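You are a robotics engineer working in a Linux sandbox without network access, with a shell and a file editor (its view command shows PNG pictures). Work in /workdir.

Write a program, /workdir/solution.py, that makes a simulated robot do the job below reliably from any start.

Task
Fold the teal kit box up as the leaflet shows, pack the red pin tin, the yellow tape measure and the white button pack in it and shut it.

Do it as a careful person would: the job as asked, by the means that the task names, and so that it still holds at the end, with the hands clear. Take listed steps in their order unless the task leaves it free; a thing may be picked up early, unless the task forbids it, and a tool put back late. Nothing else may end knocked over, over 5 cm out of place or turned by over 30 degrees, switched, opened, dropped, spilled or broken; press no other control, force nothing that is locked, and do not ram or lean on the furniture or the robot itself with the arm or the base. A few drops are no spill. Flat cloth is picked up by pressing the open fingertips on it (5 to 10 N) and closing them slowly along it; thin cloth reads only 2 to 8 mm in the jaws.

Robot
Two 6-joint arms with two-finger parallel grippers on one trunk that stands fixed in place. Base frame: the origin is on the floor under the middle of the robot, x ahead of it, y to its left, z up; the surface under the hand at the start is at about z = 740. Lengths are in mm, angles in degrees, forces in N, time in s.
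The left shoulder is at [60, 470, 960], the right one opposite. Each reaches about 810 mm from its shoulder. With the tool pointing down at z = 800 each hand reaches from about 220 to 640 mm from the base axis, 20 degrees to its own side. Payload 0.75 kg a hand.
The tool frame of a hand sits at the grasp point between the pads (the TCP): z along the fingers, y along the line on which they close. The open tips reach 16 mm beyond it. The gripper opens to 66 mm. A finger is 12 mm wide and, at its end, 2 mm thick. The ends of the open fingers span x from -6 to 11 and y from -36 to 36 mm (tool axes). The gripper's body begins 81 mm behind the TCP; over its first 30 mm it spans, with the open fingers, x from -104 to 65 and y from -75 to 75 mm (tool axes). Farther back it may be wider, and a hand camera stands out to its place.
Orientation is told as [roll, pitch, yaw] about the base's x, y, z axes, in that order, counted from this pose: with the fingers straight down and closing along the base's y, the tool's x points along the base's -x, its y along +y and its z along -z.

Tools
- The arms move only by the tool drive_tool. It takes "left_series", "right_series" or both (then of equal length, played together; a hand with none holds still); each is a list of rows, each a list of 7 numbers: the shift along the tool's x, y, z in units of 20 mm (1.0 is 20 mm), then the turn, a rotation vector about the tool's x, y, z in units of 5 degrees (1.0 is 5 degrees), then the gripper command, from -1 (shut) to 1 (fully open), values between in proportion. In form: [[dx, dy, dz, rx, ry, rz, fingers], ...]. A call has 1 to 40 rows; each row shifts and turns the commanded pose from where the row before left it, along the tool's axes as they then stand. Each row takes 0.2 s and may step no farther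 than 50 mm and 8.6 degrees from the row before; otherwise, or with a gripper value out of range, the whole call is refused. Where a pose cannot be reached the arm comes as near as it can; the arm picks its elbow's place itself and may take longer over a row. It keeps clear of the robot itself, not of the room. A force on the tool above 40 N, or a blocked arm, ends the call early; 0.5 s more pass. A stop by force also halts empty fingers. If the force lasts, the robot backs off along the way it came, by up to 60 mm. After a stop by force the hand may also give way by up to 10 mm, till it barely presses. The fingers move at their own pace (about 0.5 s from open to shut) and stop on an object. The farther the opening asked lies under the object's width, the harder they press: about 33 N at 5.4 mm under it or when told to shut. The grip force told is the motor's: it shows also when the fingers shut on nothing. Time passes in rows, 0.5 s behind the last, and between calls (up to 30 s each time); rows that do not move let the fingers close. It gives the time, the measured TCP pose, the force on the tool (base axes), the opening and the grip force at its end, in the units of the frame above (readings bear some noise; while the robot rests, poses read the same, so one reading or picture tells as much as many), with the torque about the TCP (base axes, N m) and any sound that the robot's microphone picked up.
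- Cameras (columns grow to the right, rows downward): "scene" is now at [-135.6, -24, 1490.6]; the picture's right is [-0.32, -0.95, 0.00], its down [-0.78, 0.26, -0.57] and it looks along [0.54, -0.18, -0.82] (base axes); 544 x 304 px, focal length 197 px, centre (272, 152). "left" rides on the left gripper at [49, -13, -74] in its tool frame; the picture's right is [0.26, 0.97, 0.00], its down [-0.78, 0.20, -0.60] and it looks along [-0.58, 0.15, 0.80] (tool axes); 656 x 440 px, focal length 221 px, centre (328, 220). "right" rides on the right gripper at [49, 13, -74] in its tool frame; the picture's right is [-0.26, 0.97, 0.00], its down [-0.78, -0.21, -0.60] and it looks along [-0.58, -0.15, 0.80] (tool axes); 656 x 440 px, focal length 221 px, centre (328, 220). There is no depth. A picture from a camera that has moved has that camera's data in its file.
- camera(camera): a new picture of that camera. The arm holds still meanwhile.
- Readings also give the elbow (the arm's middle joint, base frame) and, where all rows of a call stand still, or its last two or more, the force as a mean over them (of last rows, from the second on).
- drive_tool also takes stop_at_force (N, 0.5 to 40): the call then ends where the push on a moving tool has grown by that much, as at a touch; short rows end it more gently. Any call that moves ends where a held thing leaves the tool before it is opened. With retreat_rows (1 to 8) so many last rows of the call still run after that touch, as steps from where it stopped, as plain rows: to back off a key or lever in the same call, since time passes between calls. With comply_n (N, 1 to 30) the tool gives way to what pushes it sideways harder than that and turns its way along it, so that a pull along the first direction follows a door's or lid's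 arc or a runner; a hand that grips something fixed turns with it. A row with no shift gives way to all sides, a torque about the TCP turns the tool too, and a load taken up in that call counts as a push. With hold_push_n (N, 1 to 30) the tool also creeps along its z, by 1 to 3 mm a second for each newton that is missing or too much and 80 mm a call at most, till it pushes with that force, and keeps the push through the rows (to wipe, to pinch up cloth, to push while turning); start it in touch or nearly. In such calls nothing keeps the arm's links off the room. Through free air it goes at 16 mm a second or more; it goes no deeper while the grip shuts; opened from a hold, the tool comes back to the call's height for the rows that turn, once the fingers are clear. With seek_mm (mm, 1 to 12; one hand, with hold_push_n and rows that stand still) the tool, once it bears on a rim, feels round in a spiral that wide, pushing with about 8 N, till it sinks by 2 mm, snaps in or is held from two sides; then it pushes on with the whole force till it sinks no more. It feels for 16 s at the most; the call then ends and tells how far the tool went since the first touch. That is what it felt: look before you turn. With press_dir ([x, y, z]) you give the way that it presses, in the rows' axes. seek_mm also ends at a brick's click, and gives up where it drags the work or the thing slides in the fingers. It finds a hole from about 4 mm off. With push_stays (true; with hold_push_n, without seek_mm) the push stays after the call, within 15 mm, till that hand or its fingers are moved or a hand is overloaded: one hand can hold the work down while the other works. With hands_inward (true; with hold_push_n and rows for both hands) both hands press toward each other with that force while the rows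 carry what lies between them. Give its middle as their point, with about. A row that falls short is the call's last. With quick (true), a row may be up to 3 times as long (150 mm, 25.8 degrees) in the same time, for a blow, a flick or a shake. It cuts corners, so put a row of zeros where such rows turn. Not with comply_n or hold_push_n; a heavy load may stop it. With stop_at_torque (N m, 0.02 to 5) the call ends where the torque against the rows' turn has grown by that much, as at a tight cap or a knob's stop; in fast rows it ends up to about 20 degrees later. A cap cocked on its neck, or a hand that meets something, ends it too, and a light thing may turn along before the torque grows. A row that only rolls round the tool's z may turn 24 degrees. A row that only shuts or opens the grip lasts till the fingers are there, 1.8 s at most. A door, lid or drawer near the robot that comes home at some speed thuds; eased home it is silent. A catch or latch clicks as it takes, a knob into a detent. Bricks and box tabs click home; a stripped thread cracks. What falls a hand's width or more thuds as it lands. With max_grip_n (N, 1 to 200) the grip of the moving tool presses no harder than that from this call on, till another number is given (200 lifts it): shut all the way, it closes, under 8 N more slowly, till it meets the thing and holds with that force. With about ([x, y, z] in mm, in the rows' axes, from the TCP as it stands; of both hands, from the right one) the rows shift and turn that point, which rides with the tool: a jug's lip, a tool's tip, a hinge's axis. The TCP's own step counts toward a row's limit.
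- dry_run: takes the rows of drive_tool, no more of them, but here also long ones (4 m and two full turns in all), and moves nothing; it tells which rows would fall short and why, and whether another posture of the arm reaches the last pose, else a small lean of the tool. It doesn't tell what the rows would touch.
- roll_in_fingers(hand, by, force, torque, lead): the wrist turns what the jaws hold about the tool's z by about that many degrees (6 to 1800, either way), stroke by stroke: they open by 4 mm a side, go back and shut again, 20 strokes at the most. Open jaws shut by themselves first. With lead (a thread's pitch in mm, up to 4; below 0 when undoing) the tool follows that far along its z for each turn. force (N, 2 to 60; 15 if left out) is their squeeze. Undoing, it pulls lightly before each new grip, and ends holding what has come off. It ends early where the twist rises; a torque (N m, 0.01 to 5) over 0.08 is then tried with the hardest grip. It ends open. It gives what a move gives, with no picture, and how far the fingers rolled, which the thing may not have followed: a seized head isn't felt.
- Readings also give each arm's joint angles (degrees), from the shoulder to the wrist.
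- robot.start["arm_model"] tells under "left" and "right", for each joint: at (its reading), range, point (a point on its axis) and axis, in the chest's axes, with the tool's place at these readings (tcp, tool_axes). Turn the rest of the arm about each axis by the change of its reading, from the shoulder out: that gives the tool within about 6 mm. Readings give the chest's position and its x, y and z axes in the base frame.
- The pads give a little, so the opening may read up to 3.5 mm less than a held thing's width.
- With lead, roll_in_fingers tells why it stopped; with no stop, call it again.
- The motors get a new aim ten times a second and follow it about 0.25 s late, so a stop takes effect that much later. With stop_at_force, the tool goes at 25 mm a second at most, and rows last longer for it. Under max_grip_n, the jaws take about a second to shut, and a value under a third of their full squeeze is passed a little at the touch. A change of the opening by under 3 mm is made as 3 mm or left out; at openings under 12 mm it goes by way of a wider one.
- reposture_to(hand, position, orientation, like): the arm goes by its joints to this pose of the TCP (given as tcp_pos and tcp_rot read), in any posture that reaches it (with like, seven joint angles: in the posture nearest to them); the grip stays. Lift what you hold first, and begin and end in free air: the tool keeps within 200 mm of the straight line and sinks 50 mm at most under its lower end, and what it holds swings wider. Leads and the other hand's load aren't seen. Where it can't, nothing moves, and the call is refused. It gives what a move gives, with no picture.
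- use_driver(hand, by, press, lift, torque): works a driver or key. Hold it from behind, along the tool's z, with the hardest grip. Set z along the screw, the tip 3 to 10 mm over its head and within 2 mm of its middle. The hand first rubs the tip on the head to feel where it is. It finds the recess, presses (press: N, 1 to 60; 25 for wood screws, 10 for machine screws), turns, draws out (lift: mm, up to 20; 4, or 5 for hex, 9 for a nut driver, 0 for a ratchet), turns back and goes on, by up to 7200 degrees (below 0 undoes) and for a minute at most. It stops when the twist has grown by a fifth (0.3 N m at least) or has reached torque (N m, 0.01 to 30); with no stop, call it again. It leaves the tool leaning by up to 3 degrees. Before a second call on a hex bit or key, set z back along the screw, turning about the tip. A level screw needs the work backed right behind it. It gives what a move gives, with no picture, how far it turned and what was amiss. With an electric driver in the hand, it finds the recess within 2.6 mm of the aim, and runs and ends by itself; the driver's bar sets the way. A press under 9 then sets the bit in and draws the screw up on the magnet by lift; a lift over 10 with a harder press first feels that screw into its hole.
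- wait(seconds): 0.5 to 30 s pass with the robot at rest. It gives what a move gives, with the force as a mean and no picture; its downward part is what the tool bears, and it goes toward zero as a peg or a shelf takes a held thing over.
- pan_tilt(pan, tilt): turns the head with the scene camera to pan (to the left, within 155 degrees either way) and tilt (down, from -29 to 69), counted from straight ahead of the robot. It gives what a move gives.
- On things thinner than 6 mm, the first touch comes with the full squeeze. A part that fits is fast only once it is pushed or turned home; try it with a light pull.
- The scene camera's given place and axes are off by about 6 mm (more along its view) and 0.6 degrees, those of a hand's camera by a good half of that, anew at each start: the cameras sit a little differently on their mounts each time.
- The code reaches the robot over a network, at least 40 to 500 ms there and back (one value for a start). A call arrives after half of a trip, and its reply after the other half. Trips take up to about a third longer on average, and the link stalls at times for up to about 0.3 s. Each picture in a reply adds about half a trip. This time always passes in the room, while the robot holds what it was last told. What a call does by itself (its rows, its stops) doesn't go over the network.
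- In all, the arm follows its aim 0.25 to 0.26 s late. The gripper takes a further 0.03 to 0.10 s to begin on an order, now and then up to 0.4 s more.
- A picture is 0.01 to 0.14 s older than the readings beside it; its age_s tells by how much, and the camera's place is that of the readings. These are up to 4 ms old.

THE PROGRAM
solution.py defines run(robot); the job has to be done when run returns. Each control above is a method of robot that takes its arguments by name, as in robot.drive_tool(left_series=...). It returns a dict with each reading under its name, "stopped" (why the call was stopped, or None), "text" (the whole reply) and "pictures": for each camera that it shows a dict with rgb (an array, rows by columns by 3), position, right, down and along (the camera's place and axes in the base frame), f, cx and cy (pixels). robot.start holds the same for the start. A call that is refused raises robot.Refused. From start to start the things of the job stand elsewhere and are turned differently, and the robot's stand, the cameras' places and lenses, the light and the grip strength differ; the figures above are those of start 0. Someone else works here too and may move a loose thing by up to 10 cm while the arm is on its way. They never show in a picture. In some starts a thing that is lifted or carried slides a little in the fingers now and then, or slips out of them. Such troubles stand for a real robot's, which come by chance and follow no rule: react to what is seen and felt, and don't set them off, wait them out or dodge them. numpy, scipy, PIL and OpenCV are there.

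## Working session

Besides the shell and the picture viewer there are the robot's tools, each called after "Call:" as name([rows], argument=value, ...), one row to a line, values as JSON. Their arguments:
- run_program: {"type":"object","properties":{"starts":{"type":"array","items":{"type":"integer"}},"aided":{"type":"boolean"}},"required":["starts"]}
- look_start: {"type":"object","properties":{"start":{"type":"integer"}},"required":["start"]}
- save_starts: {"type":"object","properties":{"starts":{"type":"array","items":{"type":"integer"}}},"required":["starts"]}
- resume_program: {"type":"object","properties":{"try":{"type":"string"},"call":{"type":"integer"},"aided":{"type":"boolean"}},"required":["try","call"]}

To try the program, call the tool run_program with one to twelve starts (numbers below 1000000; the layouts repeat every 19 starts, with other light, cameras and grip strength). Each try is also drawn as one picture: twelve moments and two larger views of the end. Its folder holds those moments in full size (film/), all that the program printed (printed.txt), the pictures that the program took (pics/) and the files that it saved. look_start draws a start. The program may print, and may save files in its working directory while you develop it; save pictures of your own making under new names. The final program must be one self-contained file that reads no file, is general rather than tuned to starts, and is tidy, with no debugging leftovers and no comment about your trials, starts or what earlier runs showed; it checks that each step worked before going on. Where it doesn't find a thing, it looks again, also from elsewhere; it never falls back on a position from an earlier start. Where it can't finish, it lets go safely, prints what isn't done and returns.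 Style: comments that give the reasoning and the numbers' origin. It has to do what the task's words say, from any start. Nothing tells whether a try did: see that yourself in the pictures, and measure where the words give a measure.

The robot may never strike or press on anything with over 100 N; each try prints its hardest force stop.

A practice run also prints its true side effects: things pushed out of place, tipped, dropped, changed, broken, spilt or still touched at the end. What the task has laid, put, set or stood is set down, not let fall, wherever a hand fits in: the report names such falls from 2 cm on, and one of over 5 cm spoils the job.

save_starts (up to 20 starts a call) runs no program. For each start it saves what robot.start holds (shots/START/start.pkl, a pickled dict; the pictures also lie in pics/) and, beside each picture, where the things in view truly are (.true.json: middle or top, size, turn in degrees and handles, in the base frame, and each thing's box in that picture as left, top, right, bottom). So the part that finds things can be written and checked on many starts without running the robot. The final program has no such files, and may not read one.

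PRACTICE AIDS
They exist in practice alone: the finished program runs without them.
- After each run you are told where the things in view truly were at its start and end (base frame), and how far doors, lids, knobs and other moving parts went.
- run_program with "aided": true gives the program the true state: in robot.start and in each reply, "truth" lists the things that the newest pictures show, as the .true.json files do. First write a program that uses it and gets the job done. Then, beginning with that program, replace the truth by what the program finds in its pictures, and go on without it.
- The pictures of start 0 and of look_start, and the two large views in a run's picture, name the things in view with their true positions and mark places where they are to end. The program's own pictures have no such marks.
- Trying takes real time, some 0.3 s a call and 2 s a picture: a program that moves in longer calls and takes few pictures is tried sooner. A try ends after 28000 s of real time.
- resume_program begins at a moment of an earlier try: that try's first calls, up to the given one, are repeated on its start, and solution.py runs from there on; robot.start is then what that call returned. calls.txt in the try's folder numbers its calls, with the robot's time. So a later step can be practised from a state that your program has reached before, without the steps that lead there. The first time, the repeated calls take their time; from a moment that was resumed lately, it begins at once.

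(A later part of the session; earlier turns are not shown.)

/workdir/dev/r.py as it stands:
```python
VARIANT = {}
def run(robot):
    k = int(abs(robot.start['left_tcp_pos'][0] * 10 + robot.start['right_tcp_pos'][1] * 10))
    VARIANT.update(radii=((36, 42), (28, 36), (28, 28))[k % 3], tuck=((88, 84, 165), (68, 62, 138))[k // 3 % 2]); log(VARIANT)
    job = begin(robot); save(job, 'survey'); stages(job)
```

Call:
run_program(starts=[16,2,0,7,9,13,5,18], aided=true)

```text
start 16: the program ran to its end; ended at 833 s after 500 calls; force stops 5, the hardest at 46 N; side effects: none; picture: runs/032_start16/film.png
truly, at the start (base frame, mm): teal kit box middle [385.0, 117.0, 741.0], turned -4.0 degrees; red pin tin middle [295.0, -157.0, 759.0], turned -118.0 degrees; teal kit box inside top [385.0, 119.0, 743.0], turned -4.0 degrees; yellow tape measure middle [372.0, -203.0, 758.0], turned -141.0 degrees; white button pack middle [449.0, -249.0, 759.0], turned -125.0 degrees; teal kit box left side middle [270.0, 126.0, 741.0], turned to 0.0 degrees (shut 90.0, open 0.0); teal kit box left front ear middle [263.0, 24.0, 741.0], turned to -0.0 degrees (shut 90.0, open 0.0); teal kit box left back ear middle [278.0, 227.0, 741.0], turned to 0.0 degrees (shut 90.0, open 0.0); teal kit box front wall middle [377.0, 15.0, 741.0], turned to -0.0 degrees (shut 90.0, open 0.0); notions board middle [372.0, -203.0, 744.0], turned -121.0 degrees; teal kit box inner wall middle [373.0, -42.0, 741.0], turned to -0.0 degrees (shut 90.0, open 0.0); teal kit box wall top middle [375.0, -14.0, 741.0], turned to -0.0 degrees (shut 90.0, open 0.0); teal kit box back wall middle [393.0, 219.0, 741.0], turned to -0.0 degrees (shut 90.0, open 0.0); teal kit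 box left lid wing middle [296.0, 327.0, 741.0], turned to 0.0 degrees (shut 90.0, open 0.0); teal kit box right side middle [499.0, 108.0, 741.0], turned to 0.0 degrees (shut 90.0, open 0.0); teal kit box lid middle [400.0, 316.0, 741.0], turned to 0.0 degrees (shut 90.0, open 0.0)
truly, at the end (base frame, mm): teal kit box middle [327.0, 121.0, 742.0], turned 2.0 degrees; red pin tin middle [295.0, -157.0, 759.0], turned -118.0 degrees; teal kit box inside top [327.0, 123.0, 743.0], turned 2.0 degrees; yellow tape measure middle [372.0, -203.0, 758.0], turned -141.0 degrees; white button pack middle [449.0, -249.0, 759.0], turned -125.0 degrees; teal kit box back wall middle [324.0, 223.0, 742.0], turned to -0.0 degrees (shut 90.0, open 0.0); teal kit box left back ear middle [257.0, 199.0, 772.0], turned to 77.0 degrees (shut 90.0, open 0.0); teal kit box right back ear middle [392.0, 205.0, 772.0], turned to 72.6 degrees (shut 90.0, open 0.0); teal kit box left front ear middle [263.0, 41.0, 772.0], turned to 79.0 degrees (shut 90.0, open 0.0); teal kit box left side middle [233.0, 119.0, 767.0], turned to 77.9 degrees (shut 90.0, open 0.0); teal kit box right side middle [421.0, 124.0, 767.0], turned to 79.1 degrees (shut 90.0, open 0.0); teal kit box right front ear middle [395.0, 42.0, 772.0], turned to 73.5 degrees (shut 90.0, open 0.0); teal kit box front wall middle [330.0, 19.0, 742.0], turned to 0.2 degrees (shut 90.0, open 0.0); teal kit box wall top middle [331.0, -10.0, 742.0], turned to -0.0 degrees (shut 90.0, open 0.0); teal kit box inner wall middle [331.0, -38.0, 742.0], turned to 0.2 degrees (shut 90.0, open 0.0); teal kit box lid middle [321.0, 320.0, 741.0], turned to 0.0 degrees (shut 90.0, open 0.0)
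truly, parts that move: teal kit box left side turns from 90 (shut) to 0 (open) degrees: 0 at the start, 0 to 147.9 on the way, 77.9 at the end; teal kit box left front ear turns from 90 (shut) to 0 (open) degrees: -0 at the start, -25.2 to 157.6 on the way, 79 at the end; teal kit box left back ear turns from 90 (shut) to 0 (open) degrees: 0 at the start, -25.4 to 151.6 on the way, 77 at the end; teal kit box front wall turns from 90 (shut) to 0 (open) degrees: -0 at the start, -0 to 3.6 on the way, 0.2 at the end; teal kit box inner wall turns from 90 (shut) to 0 (open) degrees: -0 at the start, -0.2 to 6.6 on the way, 0.2 at the end; teal kit box wall top turns from 90 (shut) to 0 (open) degrees: -0 at the start, -0.4 to 7 on the way, -0 at the end; teal kit box back wall turns from 90 (shut) to 0 (open) degrees: -0 at the start, -0 to 0.1 on the way, -0 at the end; teal kit box left lid wing turns from 90 (shut) to 0 (open) degrees: 0 at the start, 0 to 0.1 on the way, 0.1 at the end
failed in lock_front Failed('the front wall does not lock')
x=327 y=121 yaw=2 N=77.9 Nf=79 Nb=77 F=79.1 Fb=72.6 Ff=73.5

start 2: the program ran to its end; ended at 60 s after 25 calls; force stops 0; side effects: none; picture: runs/032_start2/film.png
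truly, at the start (base frame, mm): teal kit box middle [453.0, 83.0, 741.0], turned 5.0 degrees; red pin tin middle [450.0, -206.0, 759.0], turned -103.0 degrees; teal kit box inside top [453.0, 85.0, 743.0], turned 5.0 degrees; yellow tape measure middle [537.0, -230.0, 758.0], turned -126.0 degrees; white button pack middle [624.0, -255.0, 759.0], turned -110.0 degrees; teal kit box left side middle [339.0, 73.0, 741.0], turned to 0.0 degrees (shut 90.0, open 0.0); teal kit box left back ear middle [330.0, 174.0, 741.0], turned to 0.0 degrees (shut 90.0, open 0.0); teal kit box back wall middle [444.0, 185.0, 741.0], turned to -0.0 degrees (shut 90.0, open 0.0); teal kit box left front ear middle [348.0, -29.0, 741.0], turned to -0.0 degrees (shut 90.0, open 0.0); teal kit box left lid wing middle [332.0, 276.0, 741.0], turned to 0.0 degrees (shut 90.0, open 0.0); teal kit box front wall middle [462.0, -19.0, 741.0], turned to -0.0 degrees (shut 90.0, open 0.0); teal kit box lid middle [435.0, 282.0, 741.0], turned to 0.0 degrees (shut 90.0, open 0.0); teal kit box wall top middle [464.0, -47.0, 741.0], turned to -0.0 degrees (shut 90.0, open 0.0); teal kit box inner wall middle [467.0, -76.0, 741.0], turned to -0.0 degrees (shut 90.0, open 0.0); teal kit box right side middle [567.0, 93.0, 741.0], turned to 0.0 degrees (shut 90.0, open 0.0); teal kit box right back ear middle [558.0, 195.0, 741.0], turned to 0.0 degrees (shut 90.0, open 0.0)
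truly, at the end (base frame, mm): teal kit box middle [453.0, 83.0, 741.0], turned 5.0 degrees; red pin tin middle [450.0, -206.0, 759.0], turned -103.0 degrees; teal kit box inside top [453.0, 85.0, 743.0], turned 5.0 degrees; yellow tape measure middle [537.0, -230.0, 758.0], turned -126.0 degrees; white button pack middle [624.0, -255.0, 759.0], turned -110.0 degrees; teal kit box lid flap middle [427.0, 374.0, 741.0], turned to 0.0 degrees (shut 90.0, open 0.0); notions board middle [537.0, -230.0, 744.0], turned -106.0 degrees; teal kit box left lid wing middle [332.0, 276.0, 741.0], turned to 0.0 degrees (shut 90.0, open 0.0); teal kit box lid middle [435.0, 282.0, 741.0], turned to 0.0 degrees (shut 90.0, open 0.0); teal kit box inner wall middle [467.0, -76.0, 741.0], turned to -0.0 degrees (shut 90.0, open 0.0); teal kit box left front ear middle [348.0, -29.0, 741.0], turned to -0.0 degrees (shut 90.0, open 0.0); teal kit box wall top middle [464.0, -47.0, 741.0], turned to -0.0 degrees (shut 90.0, open 0.0); teal kit box right lid wing middle [539.0, 294.0, 741.0], turned to 0.0 degrees (shut 90.0, open 0.0); teal kit box front wall middle [462.0, -19.0, 741.0], turned to -0.0 degrees (shut 90.0, open 0.0); teal kit box left back ear middle [330.0, 174.0, 741.0], turned to 0.0 degrees (shut 90.0, open 0.0)
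truly, parts that move: teal kit box left side turns from 90 (shut) to 0 (open) degrees: 0 at the start, 0 to 0 on the way, 0 at the end; teal kit box left back ear turns from 90 (shut) to 0 (open) degrees: 0 at the start, 0 to 0 on the way, 0 at the end; teal kit box back wall turns from 90 (shut) to 0 (open) degrees: -0 at the start, -0 to -0 on the way, -0 at the end; teal kit box left front ear turns from 90 (shut) to 0 (open) degrees: -0 at the start, -0 to -0 on the way, -0 at the end; teal kit box left lid wing turns from 90 (shut) to 0 (open) degrees: 0 at the start, 0 to 0 on the way, 0 at the end; teal kit box front wall turns from 90 (shut) to 0 (open) degrees: -0 at the start, -0 to -0 on the way, -0 at the end; teal kit box lid turns from 90 (shut) to 0 (open) degrees: 0 at the start, 0 to 0 on the way, 0 at the end; teal kit box wall top turns from 90 (shut) to 0 (open) degrees: -0 at the start, -0 to -0 on the way, -0 at the end
failed in fold_sides AttributeError("'NoneType' object has no attribute 'gap'")
x=453 y=83 yaw=5

start 0: the program ran to its end; ended at 296 s after 150 calls; force stops 0; side effects: none; picture: runs/032_start0/film.png
truly, at the start (base frame, mm): teal kit box middle [278.0, 157.0, 741.0], turned 0.0 degrees; red pin tin middle [386.0, -134.0, 759.0], turned -176.0 degrees; teal kit box inside top [278.0, 159.0, 743.0], turned 0.0 degrees; yellow tape measure middle [388.0, -224.0, 758.0], turned 161.0 degrees; white button pack middle [389.0, -314.0, 759.0], turned 177.0 degrees; teal kit box right front ear middle [392.0, 55.0, 741.0], turned to -0.0 degrees (shut 90.0, open 0.0); teal kit box front wall middle [278.0, 55.0, 741.0], turned to -0.0 degrees (shut 90.0, open 0.0); teal kit box right side middle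 [392.0, 157.0, 741.0], turned to 0.0 degrees (shut 90.0, open 0.0); teal kit box wall top middle [278.0, 26.0, 741.0], turned to -0.0 degrees (shut 90.0, open 0.0); notions board middle [388.0, -224.0, 744.0], turned -179.0 degrees; teal kit box inner wall middle [278.0, -3.0, 741.0], turned to -0.0 degrees (shut 90.0, open 0.0); box leaflet middle [583.0, 127.0, 873.0], turned -91.0 degrees; teal kit box right back ear middle [392.0, 259.0, 741.0], turned to 0.0 degrees (shut 90.0, open 0.0); teal kit box back wall middle [278.0, 259.0, 741.0], turned to -0.0 degrees (shut 90.0, open 0.0); teal kit box left side middle [163.0, 157.0, 741.0], turned to 0.0 degrees (shut 90.0, open 0.0); teal kit box left back ear middle [163.0, 259.0, 741.0], turned to 0.0 degrees (shut 90.0, open 0.0)
truly, at the end (base frame, mm): teal kit box middle [383.0, 314.0, 742.0], turned -13.0 degrees; red pin tin middle [386.0, -134.0, 759.0], turned -176.0 degrees; teal kit box inside top [383.0, 316.0, 743.0], turned -13.0 degrees; yellow tape measure middle [388.0, -224.0, 758.0], turned 161.0 degrees; white button pack middle [389.0, -314.0, 759.0], turned 177.0 degrees; teal kit box lid middle [429.0, 508.0, 741.0], turned to -0.0 degrees (shut 90.0, open 0.0); teal kit box lid flap middle [450.0, 598.0, 742.0], turned to 0.0 degrees (shut 90.0, open 0.0); teal kit box right lid wing middle [531.0, 487.0, 742.0], turned to 0.1 degrees (shut 90.0, open 0.0); teal kit box back wall middle [407.0, 414.0, 741.0], turned to 0.0 degrees (shut 90.0, open 0.0); teal kit box left lid wing middle [329.0, 535.0, 742.0], turned to 0.1 degrees (shut 90.0, open 0.0); teal kit box right back ear middle [498.0, 391.0, 766.0], turned to -4.3 degrees (shut 90.0, open 0.0); teal kit box left back ear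 middle [295.0, 440.0, 742.0], turned to 0.7 degrees (shut 90.0, open 0.0); teal kit box right side middle [473.0, 293.0, 767.0], turned to 82.3 degrees (shut 90.0, open 0.0); teal kit box left side middle [271.0, 341.0, 742.0], turned to 0.1 degrees (shut 90.0, open 0.0); notions board middle [388.0, -224.0, 744.0], turned -179.0 degrees; teal kit box front wall middle [359.0, 215.0, 742.0], turned to 0.0 degrees (shut 90.0, open 0.0)
truly, parts that move: teal kit box right front ear turns from 90 (shut) to 0 (open) degrees: -0 at the start, -17.2 to -0 on the way, -4.2 at the end; teal kit box front wall turns from 90 (shut) to 0 (open) degrees: -0 at the start, -0 to 0.1 on the way, 0 at the end; teal kit box right side turns from 90 (shut) to 0 (open) degrees: 0 at the start, 0 to 144.7 on the way, 82.3 at the end; teal kit box wall top turns from 90 (shut) to 0 (open) degrees: -0 at the start, -0.1 to 0.1 on the way, -0.1 at the end; teal kit box inner wall turns from 90 (shut) to 0 (open) degrees: -0 at the start, -0 to 0.1 on the way, 0 at the end; teal kit box right back ear turns from 90 (shut) to 0 (open) degrees: 0 at the start, -17.3 to 0 on the way, -4.3 at the end; teal kit box back wall turns from 90 (shut) to 0 (open) degrees: -0 at the start, -0 to 0.2 on the way, 0 at the end; teal kit box left side turns from 90 (shut) to 0 (open) degrees: 0 at the start, 0 to 0.1 on the way, 0.1 at the end
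failed in fold_sides Failed('the right hand was stopped on its way')
x=383 y=314 yaw=-13 Ff=-4.2 F=82.3 Fb=-4.3 Nb=0.7

start 7: the program ran to its end; ended at 990 s after 590 calls; force stops 2, the hardest at 49 N; side effects: none; picture: runs/032_start7/film.png
truly, at the start (base frame, mm): teal kit box middle [293.0, 81.0, 741.0], turned -5.0 degrees; red pin tin middle [333.0, -176.0, 759.0], turned -122.0 degrees; teal kit box inside top [293.0, 83.0, 743.0], turned -5.0 degrees; yellow tape measure middle [406.0, -228.0, 758.0], turned -145.0 degrees; white button pack middle [480.0, -280.0, 759.0], turned -129.0 degrees; teal kit box right side middle [407.0, 72.0, 741.0], turned to 0.0 degrees (shut 90.0, open 0.0); teal kit box right front ear middle [399.0, -30.0, 741.0], turned to -0.0 degrees (shut 90.0, open 0.0); teal kit box front wall middle [284.0, -20.0, 741.0], turned to -0.0 degrees (shut 90.0, open 0.0); teal kit box wall top middle [282.0, -49.0, 741.0], turned to -0.0 degrees (shut 90.0, open 0.0); teal kit box inner wall middle [280.0, -78.0, 741.0], turned to -0.0 degrees (shut 90.0, open 0.0); box leaflet middle [567.0, 159.0, 873.0], turned -87.0 degrees; teal kit box right back ear middle [416.0, 173.0, 741.0], turned to 0.0 degrees (shut 90.0, open 0.0); teal kit box back wall middle [302.0, 183.0, 741.0], turned to -0.0 degrees (shut 90.0, open 0.0); teal kit box left side middle [179.0, 91.0, 741.0], turned to 0.0 degrees (shut 90.0, open 0.0); notions board middle [406.0, -228.0, 744.0], turned -125.0 degrees; teal kit box left back ear middle [188.0, 193.0, 741.0], turned to 0.0 degrees (shut 90.0, open 0.0)
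truly, at the end (base frame, mm): teal kit box middle [336.0, 79.0, 742.0], turned 7.0 degrees; red pin tin middle [333.0, -177.0, 759.0], turned -122.0 degrees; teal kit box inside top [336.0, 81.0, 743.0], turned 7.0 degrees; yellow tape measure middle [407.0, -228.0, 758.0], turned -145.0 degrees; white button pack middle [480.0, -280.0, 759.0], turned -129.0 degrees; teal kit box back wall middle [323.0, 181.0, 742.0], turned to -0.0 degrees (shut 90.0, open 0.0); teal kit box right back ear middle [392.0, 166.0, 771.0], turned to 77.7 degrees (shut 90.0, open 0.0); teal kit box left back ear middle [253.0, 150.0, 776.0], turned to 74.8 degrees (shut 90.0, open 0.0); teal kit box left front ear middle [273.0, -15.0, 775.0], turned to 65.6 degrees (shut 90.0, open 0.0); teal kit box right side middle [429.0, 91.0, 767.0], turned to 80.0 degrees (shut 90.0, open 0.0); teal kit box right front ear middle [412.0, 6.0, 771.0], turned to 72.1 degrees (shut 90.0, open 0.0); teal kit box left side middle [238.0, 67.0, 765.0], turned to 67.5 degrees (shut 90.0, open 0.0); teal kit box front wall middle [349.0, -22.0, 743.0], turned to 3.4 degrees (shut 90.0, open 0.0); teal kit box wall top middle [352.0, -51.0, 745.0], turned to -0.4 degrees (shut 90.0, open 0.0); teal kit box inner wall middle [356.0, -79.0, 746.0], turned to -0.1 degrees (shut 90.0, open 0.0); teal kit box lid middle [311.0, 277.0, 742.0], turned to -0.0 degrees (shut 90.0, open 0.0)
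truly, parts that move: teal kit box right side turns from 90 (shut) to 0 (open) degrees: 0 at the start, 0 to 143.5 on the way, 80 at the end; teal kit box right front ear turns from 90 (shut) to 0 (open) degrees: -0 at the start, -13.8 to 142.2 on the way, 72.1 at the end; teal kit box front wall turns from 90 (shut) to 0 (open) degrees: -0 at the start, -0 to 12.9 on the way, 3.4 at the end; teal kit box wall top turns from 90 (shut) to 0 (open) degrees: -0 at the start, -0.4 to 8.8 on the way, -0.4 at the end; teal kit box inner wall turns from 90 (shut) to 0 (open) degrees: -0 at the start, -0.1 to 7.8 on the way, -0.1 at the end; teal kit box right back ear turns from 90 (shut) to 0 (open) degrees: 0 at the start, -14 to 153 on the way, 77.7 at the end; teal kit box back wall turns from 90 (shut) to 0 (open) degrees: -0 at the start, -0 to 0.1 on the way, -0 at the end; teal kit box left side turns from 90 (shut) to 0 (open) degrees: 0 at the start, 0 to 159 on the way, 67.5 at the end
failed in lock_front Failed('the front wall does not lock')
x=336 y=79 yaw=7 F=80 Ff=72.1 fr=3.4 Fb=77.7 N=67.5 Nb=74.8 Nf=65.6

start 9: the program ran to its end; ended at 257 s after 118 calls; force stops 0; side effects: none; picture: runs/032_start9/film.png
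truly, at the start (base frame, mm): teal kit box middle [304.0, 22.0, 741.0], turned 27.0 degrees; red pin tin middle [278.0, -313.0, 759.0], turned -87.0 degrees; teal kit box inside top [303.0, 23.0, 743.0], turned 27.0 degrees; yellow tape measure middle [368.0, -312.0, 758.0], turned -110.0 degrees; white button pack middle [458.0, -311.0, 759.0], turned -94.0 degrees; teal kit box front wall middle [350.0, -69.0, 741.0], turned to -0.0 degrees (shut 90.0, open 0.0); teal kit box left front ear middle [249.0, -121.0, 741.0], turned to -0.0 degrees (shut 90.0, open 0.0); teal kit box left side middle [202.0, -30.0, 741.0], turned to 0.0 degrees (shut 90.0, open 0.0); teal kit box wall top middle [364.0, -95.0, 741.0], turned to -0.0 degrees (shut 90.0, open 0.0); teal kit box inner wall middle [376.0, -120.0, 741.0], turned to -0.0 degrees (shut 90.0, open 0.0); teal kit box back wall middle [257.0, 113.0, 741.0], turned to -0.0 degrees (shut 90.0, open 0.0); teal kit box left back ear middle [156.0, 60.0, 741.0], turned to 0.0 degrees (shut 90.0, open 0.0); teal kit box right front ear middle [452.0, -17.0, 741.0], turned to -0.0 degrees (shut 90.0, open 0.0); teal kit box right side middle [406.0, 74.0, 741.0], turned to -0.0 degrees (shut 90.0, open 0.0); notions board middle [368.0, -312.0, 744.0], turned -90.0 degrees; teal kit box right back ear middle [360.0, 165.0, 741.0], turned to 0.0 degrees (shut 90.0, open 0.0)
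truly, at the end (base frame, mm): teal kit box middle [300.0, 14.0, 742.0], turned 25.0 degrees; red pin tin middle [278.0, -313.0, 759.0], turned -87.0 degrees; teal kit box inside top [299.0, 15.0, 743.0], turned 25.0 degrees; yellow tape measure middle [368.0, -312.0, 758.0], turned -110.0 degrees; white button pack middle [458.0, -311.0, 759.0], turned -94.0 degrees; teal kit box right side middle [403.0, 63.0, 742.0], turned to 1.7 degrees (shut 90.0, open 0.0); teal kit box right front ear middle [447.0, -30.0, 742.0], turned to 0.0 degrees (shut 90.0, open 0.0); teal kit box right back ear middle [360.0, 155.0, 742.0], turned to 0.0 degrees (shut 90.0, open 0.0); box leaflet middle [585.0, 42.0, 873.0], turned -84.0 degrees; teal kit box front wall middle [344.0, -79.0, 742.0], turned to 0.0 degrees (shut 90.0, open 0.0); teal kit box back wall middle [256.0, 106.0, 742.0], turned to 0.0 degrees (shut 90.0, open 0.0); teal kit box wall top middle [356.0, -105.0, 742.0], turned to -0.0 degrees (shut 90.0, open 0.0); teal kit box inner wall middle [368.0, -131.0, 742.0], turned to -0.0 degrees (shut 90.0, open 0.0); teal kit box right lid wing middle [307.0, 241.0, 742.0], turned to 0.0 degrees (shut 90.0, open 0.0); teal kit box left side middle [196.0, -35.0, 742.0], turned to 0.0 degrees (shut 90.0, open 0.0); notions board middle [368.0, -312.0, 744.0], turned -90.0 degrees
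truly, parts that move: teal kit box front wall turns from 90 (shut) to 0 (open) degrees: -0 at the start, -0 to -0 on the way, 0 at the end; teal kit box left front ear turns from 90 (shut) to 0 (open) degrees: -0 at the start, -0 to -0 on the way, 0 at the end; teal kit box left side turns from 90 (shut) to 0 (open) degrees: 0 at the start, 0 to 0 on the way, 0 at the end; teal kit box wall top turns from 90 (shut) to 0 (open) degrees: -0 at the start, -0 to -0 on the way, -0 at the end; teal kit box inner wall turns from 90 (shut) to 0 (open) degrees: -0 at the start, -0 to -0 on the way, -0 at the end; teal kit box back wall turns from 90 (shut) to 0 (open) degrees: -0 at the start, -0 to -0 on the way, 0 at the end; teal kit box left back ear turns from 90 (shut) to 0 (open) degrees: 0 at the start, 0 to 0 on the way, 0 at the end; teal kit box right front ear turns from 90 (shut) to 0 (open) degrees: -0 at the start, -0 to -0 on the way, 0 at the end
failed in fold_sides Failed('the far flap does not stay folded')
x=300 y=14 yaw=25 F=1.7

start 13: the program crashed; ended at 34 s after 18 calls; force stops 0; side effects: none; picture: runs/032_start13/film.png
truly, at the start (base frame, mm): teal kit box middle [374.0, 157.0, 741.0], turned 1.0 degrees; red pin tin middle [496.0, -124.0, 759.0], turned 105.0 degrees; teal kit box inside top [374.0, 159.0, 743.0], turned 1.0 degrees; yellow tape measure middle [408.0, -142.0, 758.0], turned 82.0 degrees; white button pack middle [320.0, -161.0, 759.0], turned 98.0 degrees; notions board middle [408.0, -142.0, 744.0], turned 102.0 degrees; teal kit box left side middle [259.0, 155.0, 741.0], turned to 0.0 degrees (shut 90.0, open 0.0); teal kit box inner wall middle [376.0, -3.0, 741.0], turned to -0.0 degrees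 (shut 90.0, open 0.0); teal kit box wall top middle [376.0, 26.0, 741.0], turned to -0.0 degrees (shut 90.0, open 0.0); teal kit box back wall middle [372.0, 259.0, 741.0], turned to -0.0 degrees (shut 90.0, open 0.0); teal kit box left back ear middle [258.0, 257.0, 741.0], turned to 0.0 degrees (shut 90.0, open 0.0); teal kit box front wall middle [376.0, 55.0, 741.0], turned to -0.0 degrees (shut 90.0, open 0.0); teal kit box left front ear middle [261.0, 52.0, 741.0], turned to -0.0 degrees (shut 90.0, open 0.0); teal kit box right side middle [488.0, 159.0, 741.0], turned to 0.0 degrees (shut 90.0, open 0.0); teal kit box right back ear middle [487.0, 260.0, 741.0], turned to 0.0 degrees (shut 90.0, open 0.0); teal kit box right front ear middle [490.0, 56.0, 741.0], turned to -0.0 degrees (shut 90.0, open 0.0)
truly, at the end (base frame, mm): teal kit box middle [374.0, 157.0, 741.0], turned 1.0 degrees; red pin tin middle [496.0, -124.0, 759.0], turned 105.0 degrees; teal kit box inside top [374.0, 159.0, 743.0], turned 1.0 degrees; yellow tape measure middle [408.0, -142.0, 758.0], turned 82.0 degrees; white button pack middle [320.0, -161.0, 759.0], turned 98.0 degrees; teal kit box wall top middle [376.0, 26.0, 741.0], turned to -0.0 degrees (shut 90.0, open 0.0); teal kit box left front ear middle [261.0, 52.0, 741.0], turned to -0.0 degrees (shut 90.0, open 0.0); teal kit box front wall middle [376.0, 55.0, 741.0], turned to -0.0 degrees (shut 90.0, open 0.0); teal kit box inner wall middle [376.0, -3.0, 741.0], turned to -0.0 degrees (shut 90.0, open 0.0); teal kit box left side middle [259.0, 155.0, 741.0], turned to 0.0 degrees (shut 90.0, open 0.0); teal kit box right front ear middle [490.0, 56.0, 741.0], turned to -0.0 degrees (shut 90.0, open 0.0);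 notions board middle [408.0, -142.0, 744.0], turned 102.0 degrees; teal kit box right side middle [488.0, 159.0, 741.0], turned to 0.0 degrees (shut 90.0, open 0.0); teal kit box left back ear middle [258.0, 257.0, 741.0], turned to 0.0 degrees (shut 90.0, open 0.0); teal kit box back wall middle [372.0, 259.0, 741.0], turned to -0.0 degrees (shut 90.0, open 0.0); teal kit box lid flap middle [369.0, 449.0, 741.0], turned to 0.0 degrees (shut 90.0, open 0.0)
truly, parts that move: teal kit box left side turns from 90 (shut) to 0 (open) degrees: 0 at the start, 0 to 0 on the way, 0 at the end; teal kit box inner wall turns from 90 (shut) to 0 (open) degrees: -0 at the start, -0 to -0 on the way, -0 at the end; teal kit box wall top turns from 90 (shut) to 0 (open) degrees: -0 at the start, -0 to -0 on the way, -0 at the end; teal kit box back wall turns from 90 (shut) to 0 (open) degrees: -0 at the start, -0 to -0 on the way, -0 at the end; teal kit box left back ear turns from 90 (shut) to 0 (open) degrees: 0 at the start, 0 to 0 on the way, 0 at the end; teal kit box front wall turns from 90 (shut) to 0 (open) degrees: -0 at the start, -0 to -0 on the way, -0 at the end; teal kit box left front ear turns from 90 (shut) to 0 (open) degrees: -0 at the start, -0 to -0 on the way, -0 at the end; teal kit box right side turns from 90 (shut) to 0 (open) degrees: 0 at the start, 0 to 0 on the way, 0 at the end
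Traceback (most recent call last):
  File "solution.py", line 1746, in run
    job = begin(robot); save(job, 'survey'); stages(job)
  File "solution.py", line 1729, in begin
    JOB = job = Job(Body(Spy(robot))); misses = job.survey(); st = job.body.robot.state()
                                                ~~~~~~~~~~^^
  File "solution.py", line 1597, in survey
    body.fly(hand, pose, step=26)
    ~~~~~~~~^^^^^^^^^^^^^^^^^^^^^
  File "solution.py", line 710, in fly
    done = self.play({hand: path + path[-1:]}, free=True)
  File "solution.py", line 1668, in spy_play
    done = _play(self, paths, free, **options); box = JOB.box if JOB else None; parts = []
  File "solution.py", line 662, in play
    series = {hand + '_series': self.arms[hand].rows(path[first:first + 40]) for hand, path in paths.items()}
                                ~~~~~~~~~~~~~~~~~~~~^^^^^^^^^^^^^^^^^^^^^^^^
  File "solution.py", line 619, in rows
    raise Failed(f'the {self.hand} arm does not reach {np.round(pose.p)}')
<run_path>.Failed: the right arm does not reach [316.  35. 868.]

start 5: the program ran to its end; ended at 747 s after 428 calls; force stops 1, the hardest at 40 N; side effects: none; picture: runs/032_start5/film.png
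truly, at the start (base frame, mm): teal kit box middle [403.0, 144.0, 741.0], turned -7.0 degrees; red pin tin middle [632.0, -187.0, 759.0], turned 81.0 degrees; teal kit box inside top [403.0, 146.0, 743.0], turned -7.0 degrees; yellow tape measure middle [544.0, -169.0, 758.0], turned 58.0 degrees; white button pack middle [456.0, -151.0, 759.0], turned 74.0 degrees; teal kit box left side middle [289.0, 159.0, 741.0], turned to 0.0 degrees (shut 90.0, open 0.0); teal kit box left front ear middle [276.0, 57.0, 741.0], turned to -0.0 degrees (shut 90.0, open 0.0); teal kit box front wall middle [390.0, 43.0, 741.0], turned to -0.0 degrees (shut 90.0, open 0.0); teal kit box left back ear middle [302.0, 260.0, 741.0], turned to 0.0 degrees (shut 90.0, open 0.0); teal kit box back wall middle [416.0, 245.0, 741.0], turned to -0.0 degrees (shut 90.0, open 0.0); teal kit box wall top middle [386.0, 14.0, 741.0], turned to -0.0 degrees (shut 90.0, open 0.0); teal kit box inner wall middle [382.0, -14.0, 741.0], turned to -0.0 degrees (shut 90.0, open 0.0); teal kit box right side middle [516.0, 129.0, 741.0], turned to 0.0 degrees (shut 90.0, open 0.0); teal kit box right front ear middle [503.0, 28.0, 741.0], turned to -0.0 degrees (shut 90.0, open 0.0); teal kit box left lid wing middle [326.0, 358.0, 741.0], turned to 0.0 degrees (shut 90.0, open 0.0); teal kit box right back ear middle [529.0, 230.0, 741.0], turned to 0.0 degrees (shut 90.0, open 0.0)
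truly, at the end (base frame, mm): teal kit box middle [324.0, 128.0, 742.0], turned -1.0 degrees; red pin tin middle [632.0, -187.0, 759.0], turned 81.0 degrees; teal kit box inside top [324.0, 129.0, 743.0], turned -1.0 degrees; yellow tape measure middle [544.0, -169.0, 758.0], turned 58.0 degrees; white button pack middle [456.0, -151.0, 759.0], turned 74.0 degrees; teal kit box back wall middle [326.0, 230.0, 742.0], turned to -0.0 degrees (shut 90.0, open 0.0); teal kit box right back ear middle [393.0, 207.0, 772.0], turned to 73.9 degrees (shut 90.0, open 0.0); teal kit box left back ear middle [260.0, 209.0, 772.0], turned to 76.5 degrees (shut 90.0, open 0.0); teal kit box left front ear middle [257.0, 51.0, 772.0], turned to 81.2 degrees (shut 90.0, open 0.0); teal kit box right side middle [418.0, 126.0, 767.0], turned to 78.1 degrees (shut 90.0, open 0.0); teal kit box front wall middle [322.0, 25.0, 742.0], turned to 0.0 degrees (shut 90.0, open 0.0); teal kit box left side middle [231.0, 130.0, 767.0], turned to 79.8 degrees (shut 90.0, open 0.0); teal kit box right front ear middle [392.0, 38.0, 772.0], turned to 59.9 degrees (shut 90.0, open 0.0); teal kit box wall top middle [321.0, -4.0, 742.0], turned to 0.3 degrees (shut 90.0, open 0.0); teal kit box inner wall middle [321.0, -32.0, 742.0], turned to 0.5 degrees (shut 90.0, open 0.0); teal kit box lid middle [329.0, 327.0, 741.0], turned to -0.0 degrees (shut 90.0, open 0.0)
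truly, parts that move: teal kit box left side turns from 90 (shut) to 0 (open) degrees: 0 at the start, 0 to 156.3 on the way, 79.8 at the end; teal kit box left front ear turns from 90 (shut) to 0 (open) degrees: -0 at the start, -63.5 to 160.5 on the way, 81.2 at the end; teal kit box front wall turns from 90 (shut) to 0 (open) degrees: -0 at the start, -0 to 1.8 on the way, 0 at the end; teal kit box left back ear turns from 90 (shut) to 0 (open) degrees: 0 at the start, -63.4 to 151.2 on the way, 76.5 at the end; teal kit box back wall turns from 90 (shut) to 0 (open) degrees: -0 at the start, -0 to 0.1 on the way, -0 at the end; teal kit box wall top turns from 90 (shut) to 0 (open) degrees: -0 at the start, -0.1 to 6.1 on the way, 0.3 at the end; teal kit box inner wall turns from 90 (shut) to 0 (open) degrees: -0 at the start, -0 to 7.4 on the way, 0.5 at the end; teal kit box right side turns from 90 (shut) to 0 (open) degrees: 0 at the start, 0 to 142 on the way, 78.1 at the end
failed in lock_front Failed('the front wall does not lock')
x=324 y=128 yaw=-1 N=79.8 Nf=81.2 Nb=76.5 F=78.1 Ff=59.9 Fb=73.9

start 18: the program ran to its end; ended at 354 s after 172 calls; force stops 0; side effects: none; picture: runs/032_start18/film.png
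truly, at the start (base frame, mm): teal kit box middle [282.0, 136.0, 741.0], turned -15.0 degrees; red pin tin middle [473.0, -210.0, 759.0], turned 66.0 degrees; teal kit box inside top [282.0, 137.0, 743.0], turned -15.0 degrees; yellow tape measure middle [393.0, -169.0, 758.0], turned 43.0 degrees; white button pack middle [313.0, -129.0, 759.0], turned 59.0 degrees; teal kit box right side middle [393.0, 105.0, 741.0], turned to 0.0 degrees (shut 90.0, open 0.0); teal kit box right front ear middle [365.0, 7.0, 741.0], turned to -0.0 degrees (shut 90.0, open 0.0); teal kit box front wall middle [255.0, 37.0, 741.0], turned to -0.0 degrees (shut 90.0, open 0.0); teal kit box wall top middle [247.0, 9.0, 741.0], turned to -0.0 degrees (shut 90.0, open 0.0); teal kit box right back ear middle [419.0, 204.0, 741.0], turned to 0.0 degrees (shut 90.0, open 0.0); teal kit box inner wall middle [240.0, -18.0, 741.0], turned to -0.0 degrees (shut 90.0, open 0.0); teal kit box back wall middle [309.0, 234.0, 741.0], turned to -0.0 degrees (shut 90.0, open 0.0); box leaflet middle [581.0, 205.0, 873.0], turned -86.0 degrees; notions board middle [393.0, -169.0, 744.0], turned 63.0 degrees; teal kit box left back ear middle [198.0, 264.0, 741.0], turned to 0.0 degrees (shut 90.0, open 0.0); teal kit box right lid wing middle [436.0, 304.0, 741.0], turned to 0.0 degrees (shut 90.0, open 0.0)
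truly, at the end (base frame, mm): teal kit box middle [315.0, 142.0, 742.0], turned -1.0 degrees; red pin tin middle [473.0, -210.0, 759.0], turned 66.0 degrees; teal kit box inside top [315.0, 144.0, 743.0], turned -1.0 degrees; yellow tape measure middle [393.0, -169.0, 758.0], turned 43.0 degrees; white button pack middle [313.0, -129.0, 759.0], turned 59.0 degrees; teal kit box right side middle [410.0, 141.0, 766.0], turned to 75.9 degrees (shut 90.0, open 0.0); teal kit box right front ear middle [410.0, 38.0, 766.0], turned to -1.4 degrees (shut 90.0, open 0.0); teal kit box right back ear middle [412.0, 243.0, 766.0], turned to -1.3 degrees (shut 90.0, open 0.0); box leaflet middle [581.0, 205.0, 873.0], turned -86.0 degrees; teal kit box front wall middle [314.0, 40.0, 742.0], turned to 0.0 degrees (shut 90.0, open 0.0); teal kit box back wall middle [316.0, 244.0, 742.0], turned to -0.0 degrees (shut 90.0, open 0.0); teal kit box wall top middle [314.0, 11.0, 742.0], turned to 0.1 degrees (shut 90.0, open 0.0); teal kit box inner wall middle [313.0, -17.0, 742.0], turned to -0.0 degrees (shut 90.0, open 0.0); teal kit box right lid wing middle [422.0, 343.0, 742.0], turned to 0.1 degrees (shut 90.0, open 0.0); teal kit box left side middle [200.0, 144.0, 742.0], turned to 0.0 degrees (shut 90.0, open 0.0); teal kit box lid middle [318.0, 341.0, 741.0], turned to 0.0 degrees (shut 90.0, open 0.0)
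truly, parts that move: teal kit box right side turns from 90 (shut) to 0 (open) degrees: 0 at the start, 0 to 142.5 on the way, 75.9 at the end; teal kit box right front ear turns from 90 (shut) to 0 (open) degrees: -0 at the start, -16.9 to -0 on the way, -1.4 at the end; teal kit box front wall turns from 90 (shut) to 0 (open) degrees: -0 at the start, -0 to -0 on the way, 0 at the end; teal kit box wall top turns from 90 (shut) to 0 (open) degrees: -0 at the start, -0 to 0.1 on the way, 0.1 at the end; teal kit box right back ear turns from 90 (shut) to 0 (open) degrees: 0 at the start, -16.9 to 0.1 on the way, -1.3 at the end; teal kit box inner wall turns from 90 (shut) to 0 (open) degrees: -0 at the start, -0 to -0 on the way, -0 at the end; teal kit box back wall turns from 90 (shut) to 0 (open) degrees: -0 at the start, -0 to 0.1 on the way, -0 at the end; teal kit box left back ear turns from 90 (shut) to 0 (open) degrees: 0 at the start, 0 to 0 on the way, 0 at the end
failed in fold_sides Failed('the far flap does not stay folded')
x=315 y=142 yaw=-1 F=75.9 Ff=-1.4 Fb=-1.3
```

```bash
cd /workdir/runs; for d in 03[2-9]* 04*; do [ -f $d/log.txt ] && { echo $d; head -1 $d/log.txt; grep CHECKP $d/log.txt | tail -1; tail -2 $d/printed.txt; }; done
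```

```text
032_start0
{'radii': (28, 36), 'tuck': (68, 62, 138)}
CHECKPOINT survey call 25 t 48.6 x=278 y=157
failed in fold_sides Failed('the right hand was stopped on its way')
x=383 y=314 yaw=-13 Ff=-4.2 F=82.3 Fb=-4.3 Nb=0.7
032_start13
{'radii': (36, 42), 'tuck': (88, 84, 165)}
    raise Failed(f'the {self.hand} arm does not reach {np.round(pose.p)}')
<run_path>.Failed: the right arm does not reach [316.  35. 868.]
032_start16
{'radii': (36, 42), 'tuck': (68, 62, 138)}
CHECKPOINT fold_ears call 316 t 586.0 x=377 y=105 yaw=-1 N=77.9 Nf=79.8 Nb=77.5 F=79.1 Fb=73.1 Ff=74.3
failed in lock_front Failed('the front wall does not lock')
x=327 y=121 yaw=2 N=77.9 Nf=79 Nb=77 F=79.1 Fb=72.6 Ff=73.5
032_start18
{'radii': (28, 36), 'tuck': (88, 84, 165)}
CHECKPOINT survey call 25 t 51.1 x=282 y=136 yaw=-15
failed in fold_sides Failed('the far flap does not stay folded')
x=315 y=142 yaw=-1 F=75.9 Ff=-1.4 Fb=-1.3
032_start2
{'radii': (28, 28), 'tuck': (88, 84, 165)}
CHECKPOINT survey call 25 t 54.2 x=453 y=83 yaw=5
failed in fold_sides AttributeError("'NoneType' object has no attribute 'gap'")
x=453 y=83 yaw=5
032_start5
{'radii': (28, 36), 'tuck': (68, 62, 138)}
CHECKPOINT fold_ears call 296 t 556.3 x=364 y=100 yaw=5 N=79.8 Nf=81.9 Nb=77 F=79.2 Ff=72.8 Fb=74.3
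failed in lock_front Failed('the front wall does not lock')
x=324 y=128 yaw=-1 N=79.8 Nf=81.2 Nb=76.5 F=78.1 Ff=59.9 Fb=73.9
032_start7
{'radii': (36, 42), 'tuck': (88, 84, 165)}
CHECKPOINT fold_ears call 461 t 803.9 x=335 y=83 yaw=7 F=80 Ff=72.1 Fb=77.7 N=67.5 Nb=74.8 Nf=65.5
failed in lock_front Failed('the front wall does not lock')
x=336 y=79 yaw=7 F=80 Ff=72.1 fr=3.4 Fb=77.7 N=67.5 Nb=74.8 Nf=65.6
032_start9
{'radii': (36, 42), 'tuck': (68, 62, 138)}
CHECKPOINT survey call 25 t 48.3 x=304 y=22 yaw=27
failed in fold_sides Failed('the far flap does not stay folded')
x=300 y=14 yaw=25 F=1.7
```

```bash
cd /workdir/dev; ls; wc -l src/*.py spy.py truth.py r.py
```

```text
a_core.py
all.sh
b_vision.py
ba.py
build.sh
c_motion.py
cal.py
devtools.py
e1.py
env.py
fing.py
hinges.py
kin.py
lg
lib0.py
lib1.py
mont.py
off.py
old
r.py
rect.py
rob0.py
spy.py
src
stiff.py
stub.py
test1.py
trk.py
trk2.py
trueposes.npy
truth.py
util.py
  240 src/a_core.py
  277 src/b_vision.py
  207 src/c_motion.py
  189 src/d_room.py
  166 src/e_place.py
  125 src/f_stroke.py
  159 src/g_tray.py
  144 src/h_lid.py
   68 src/i_pack.py
   56 src/j_job.py
   77 spy.py
   33 truth.py
    5 r.py
 1746 total
```

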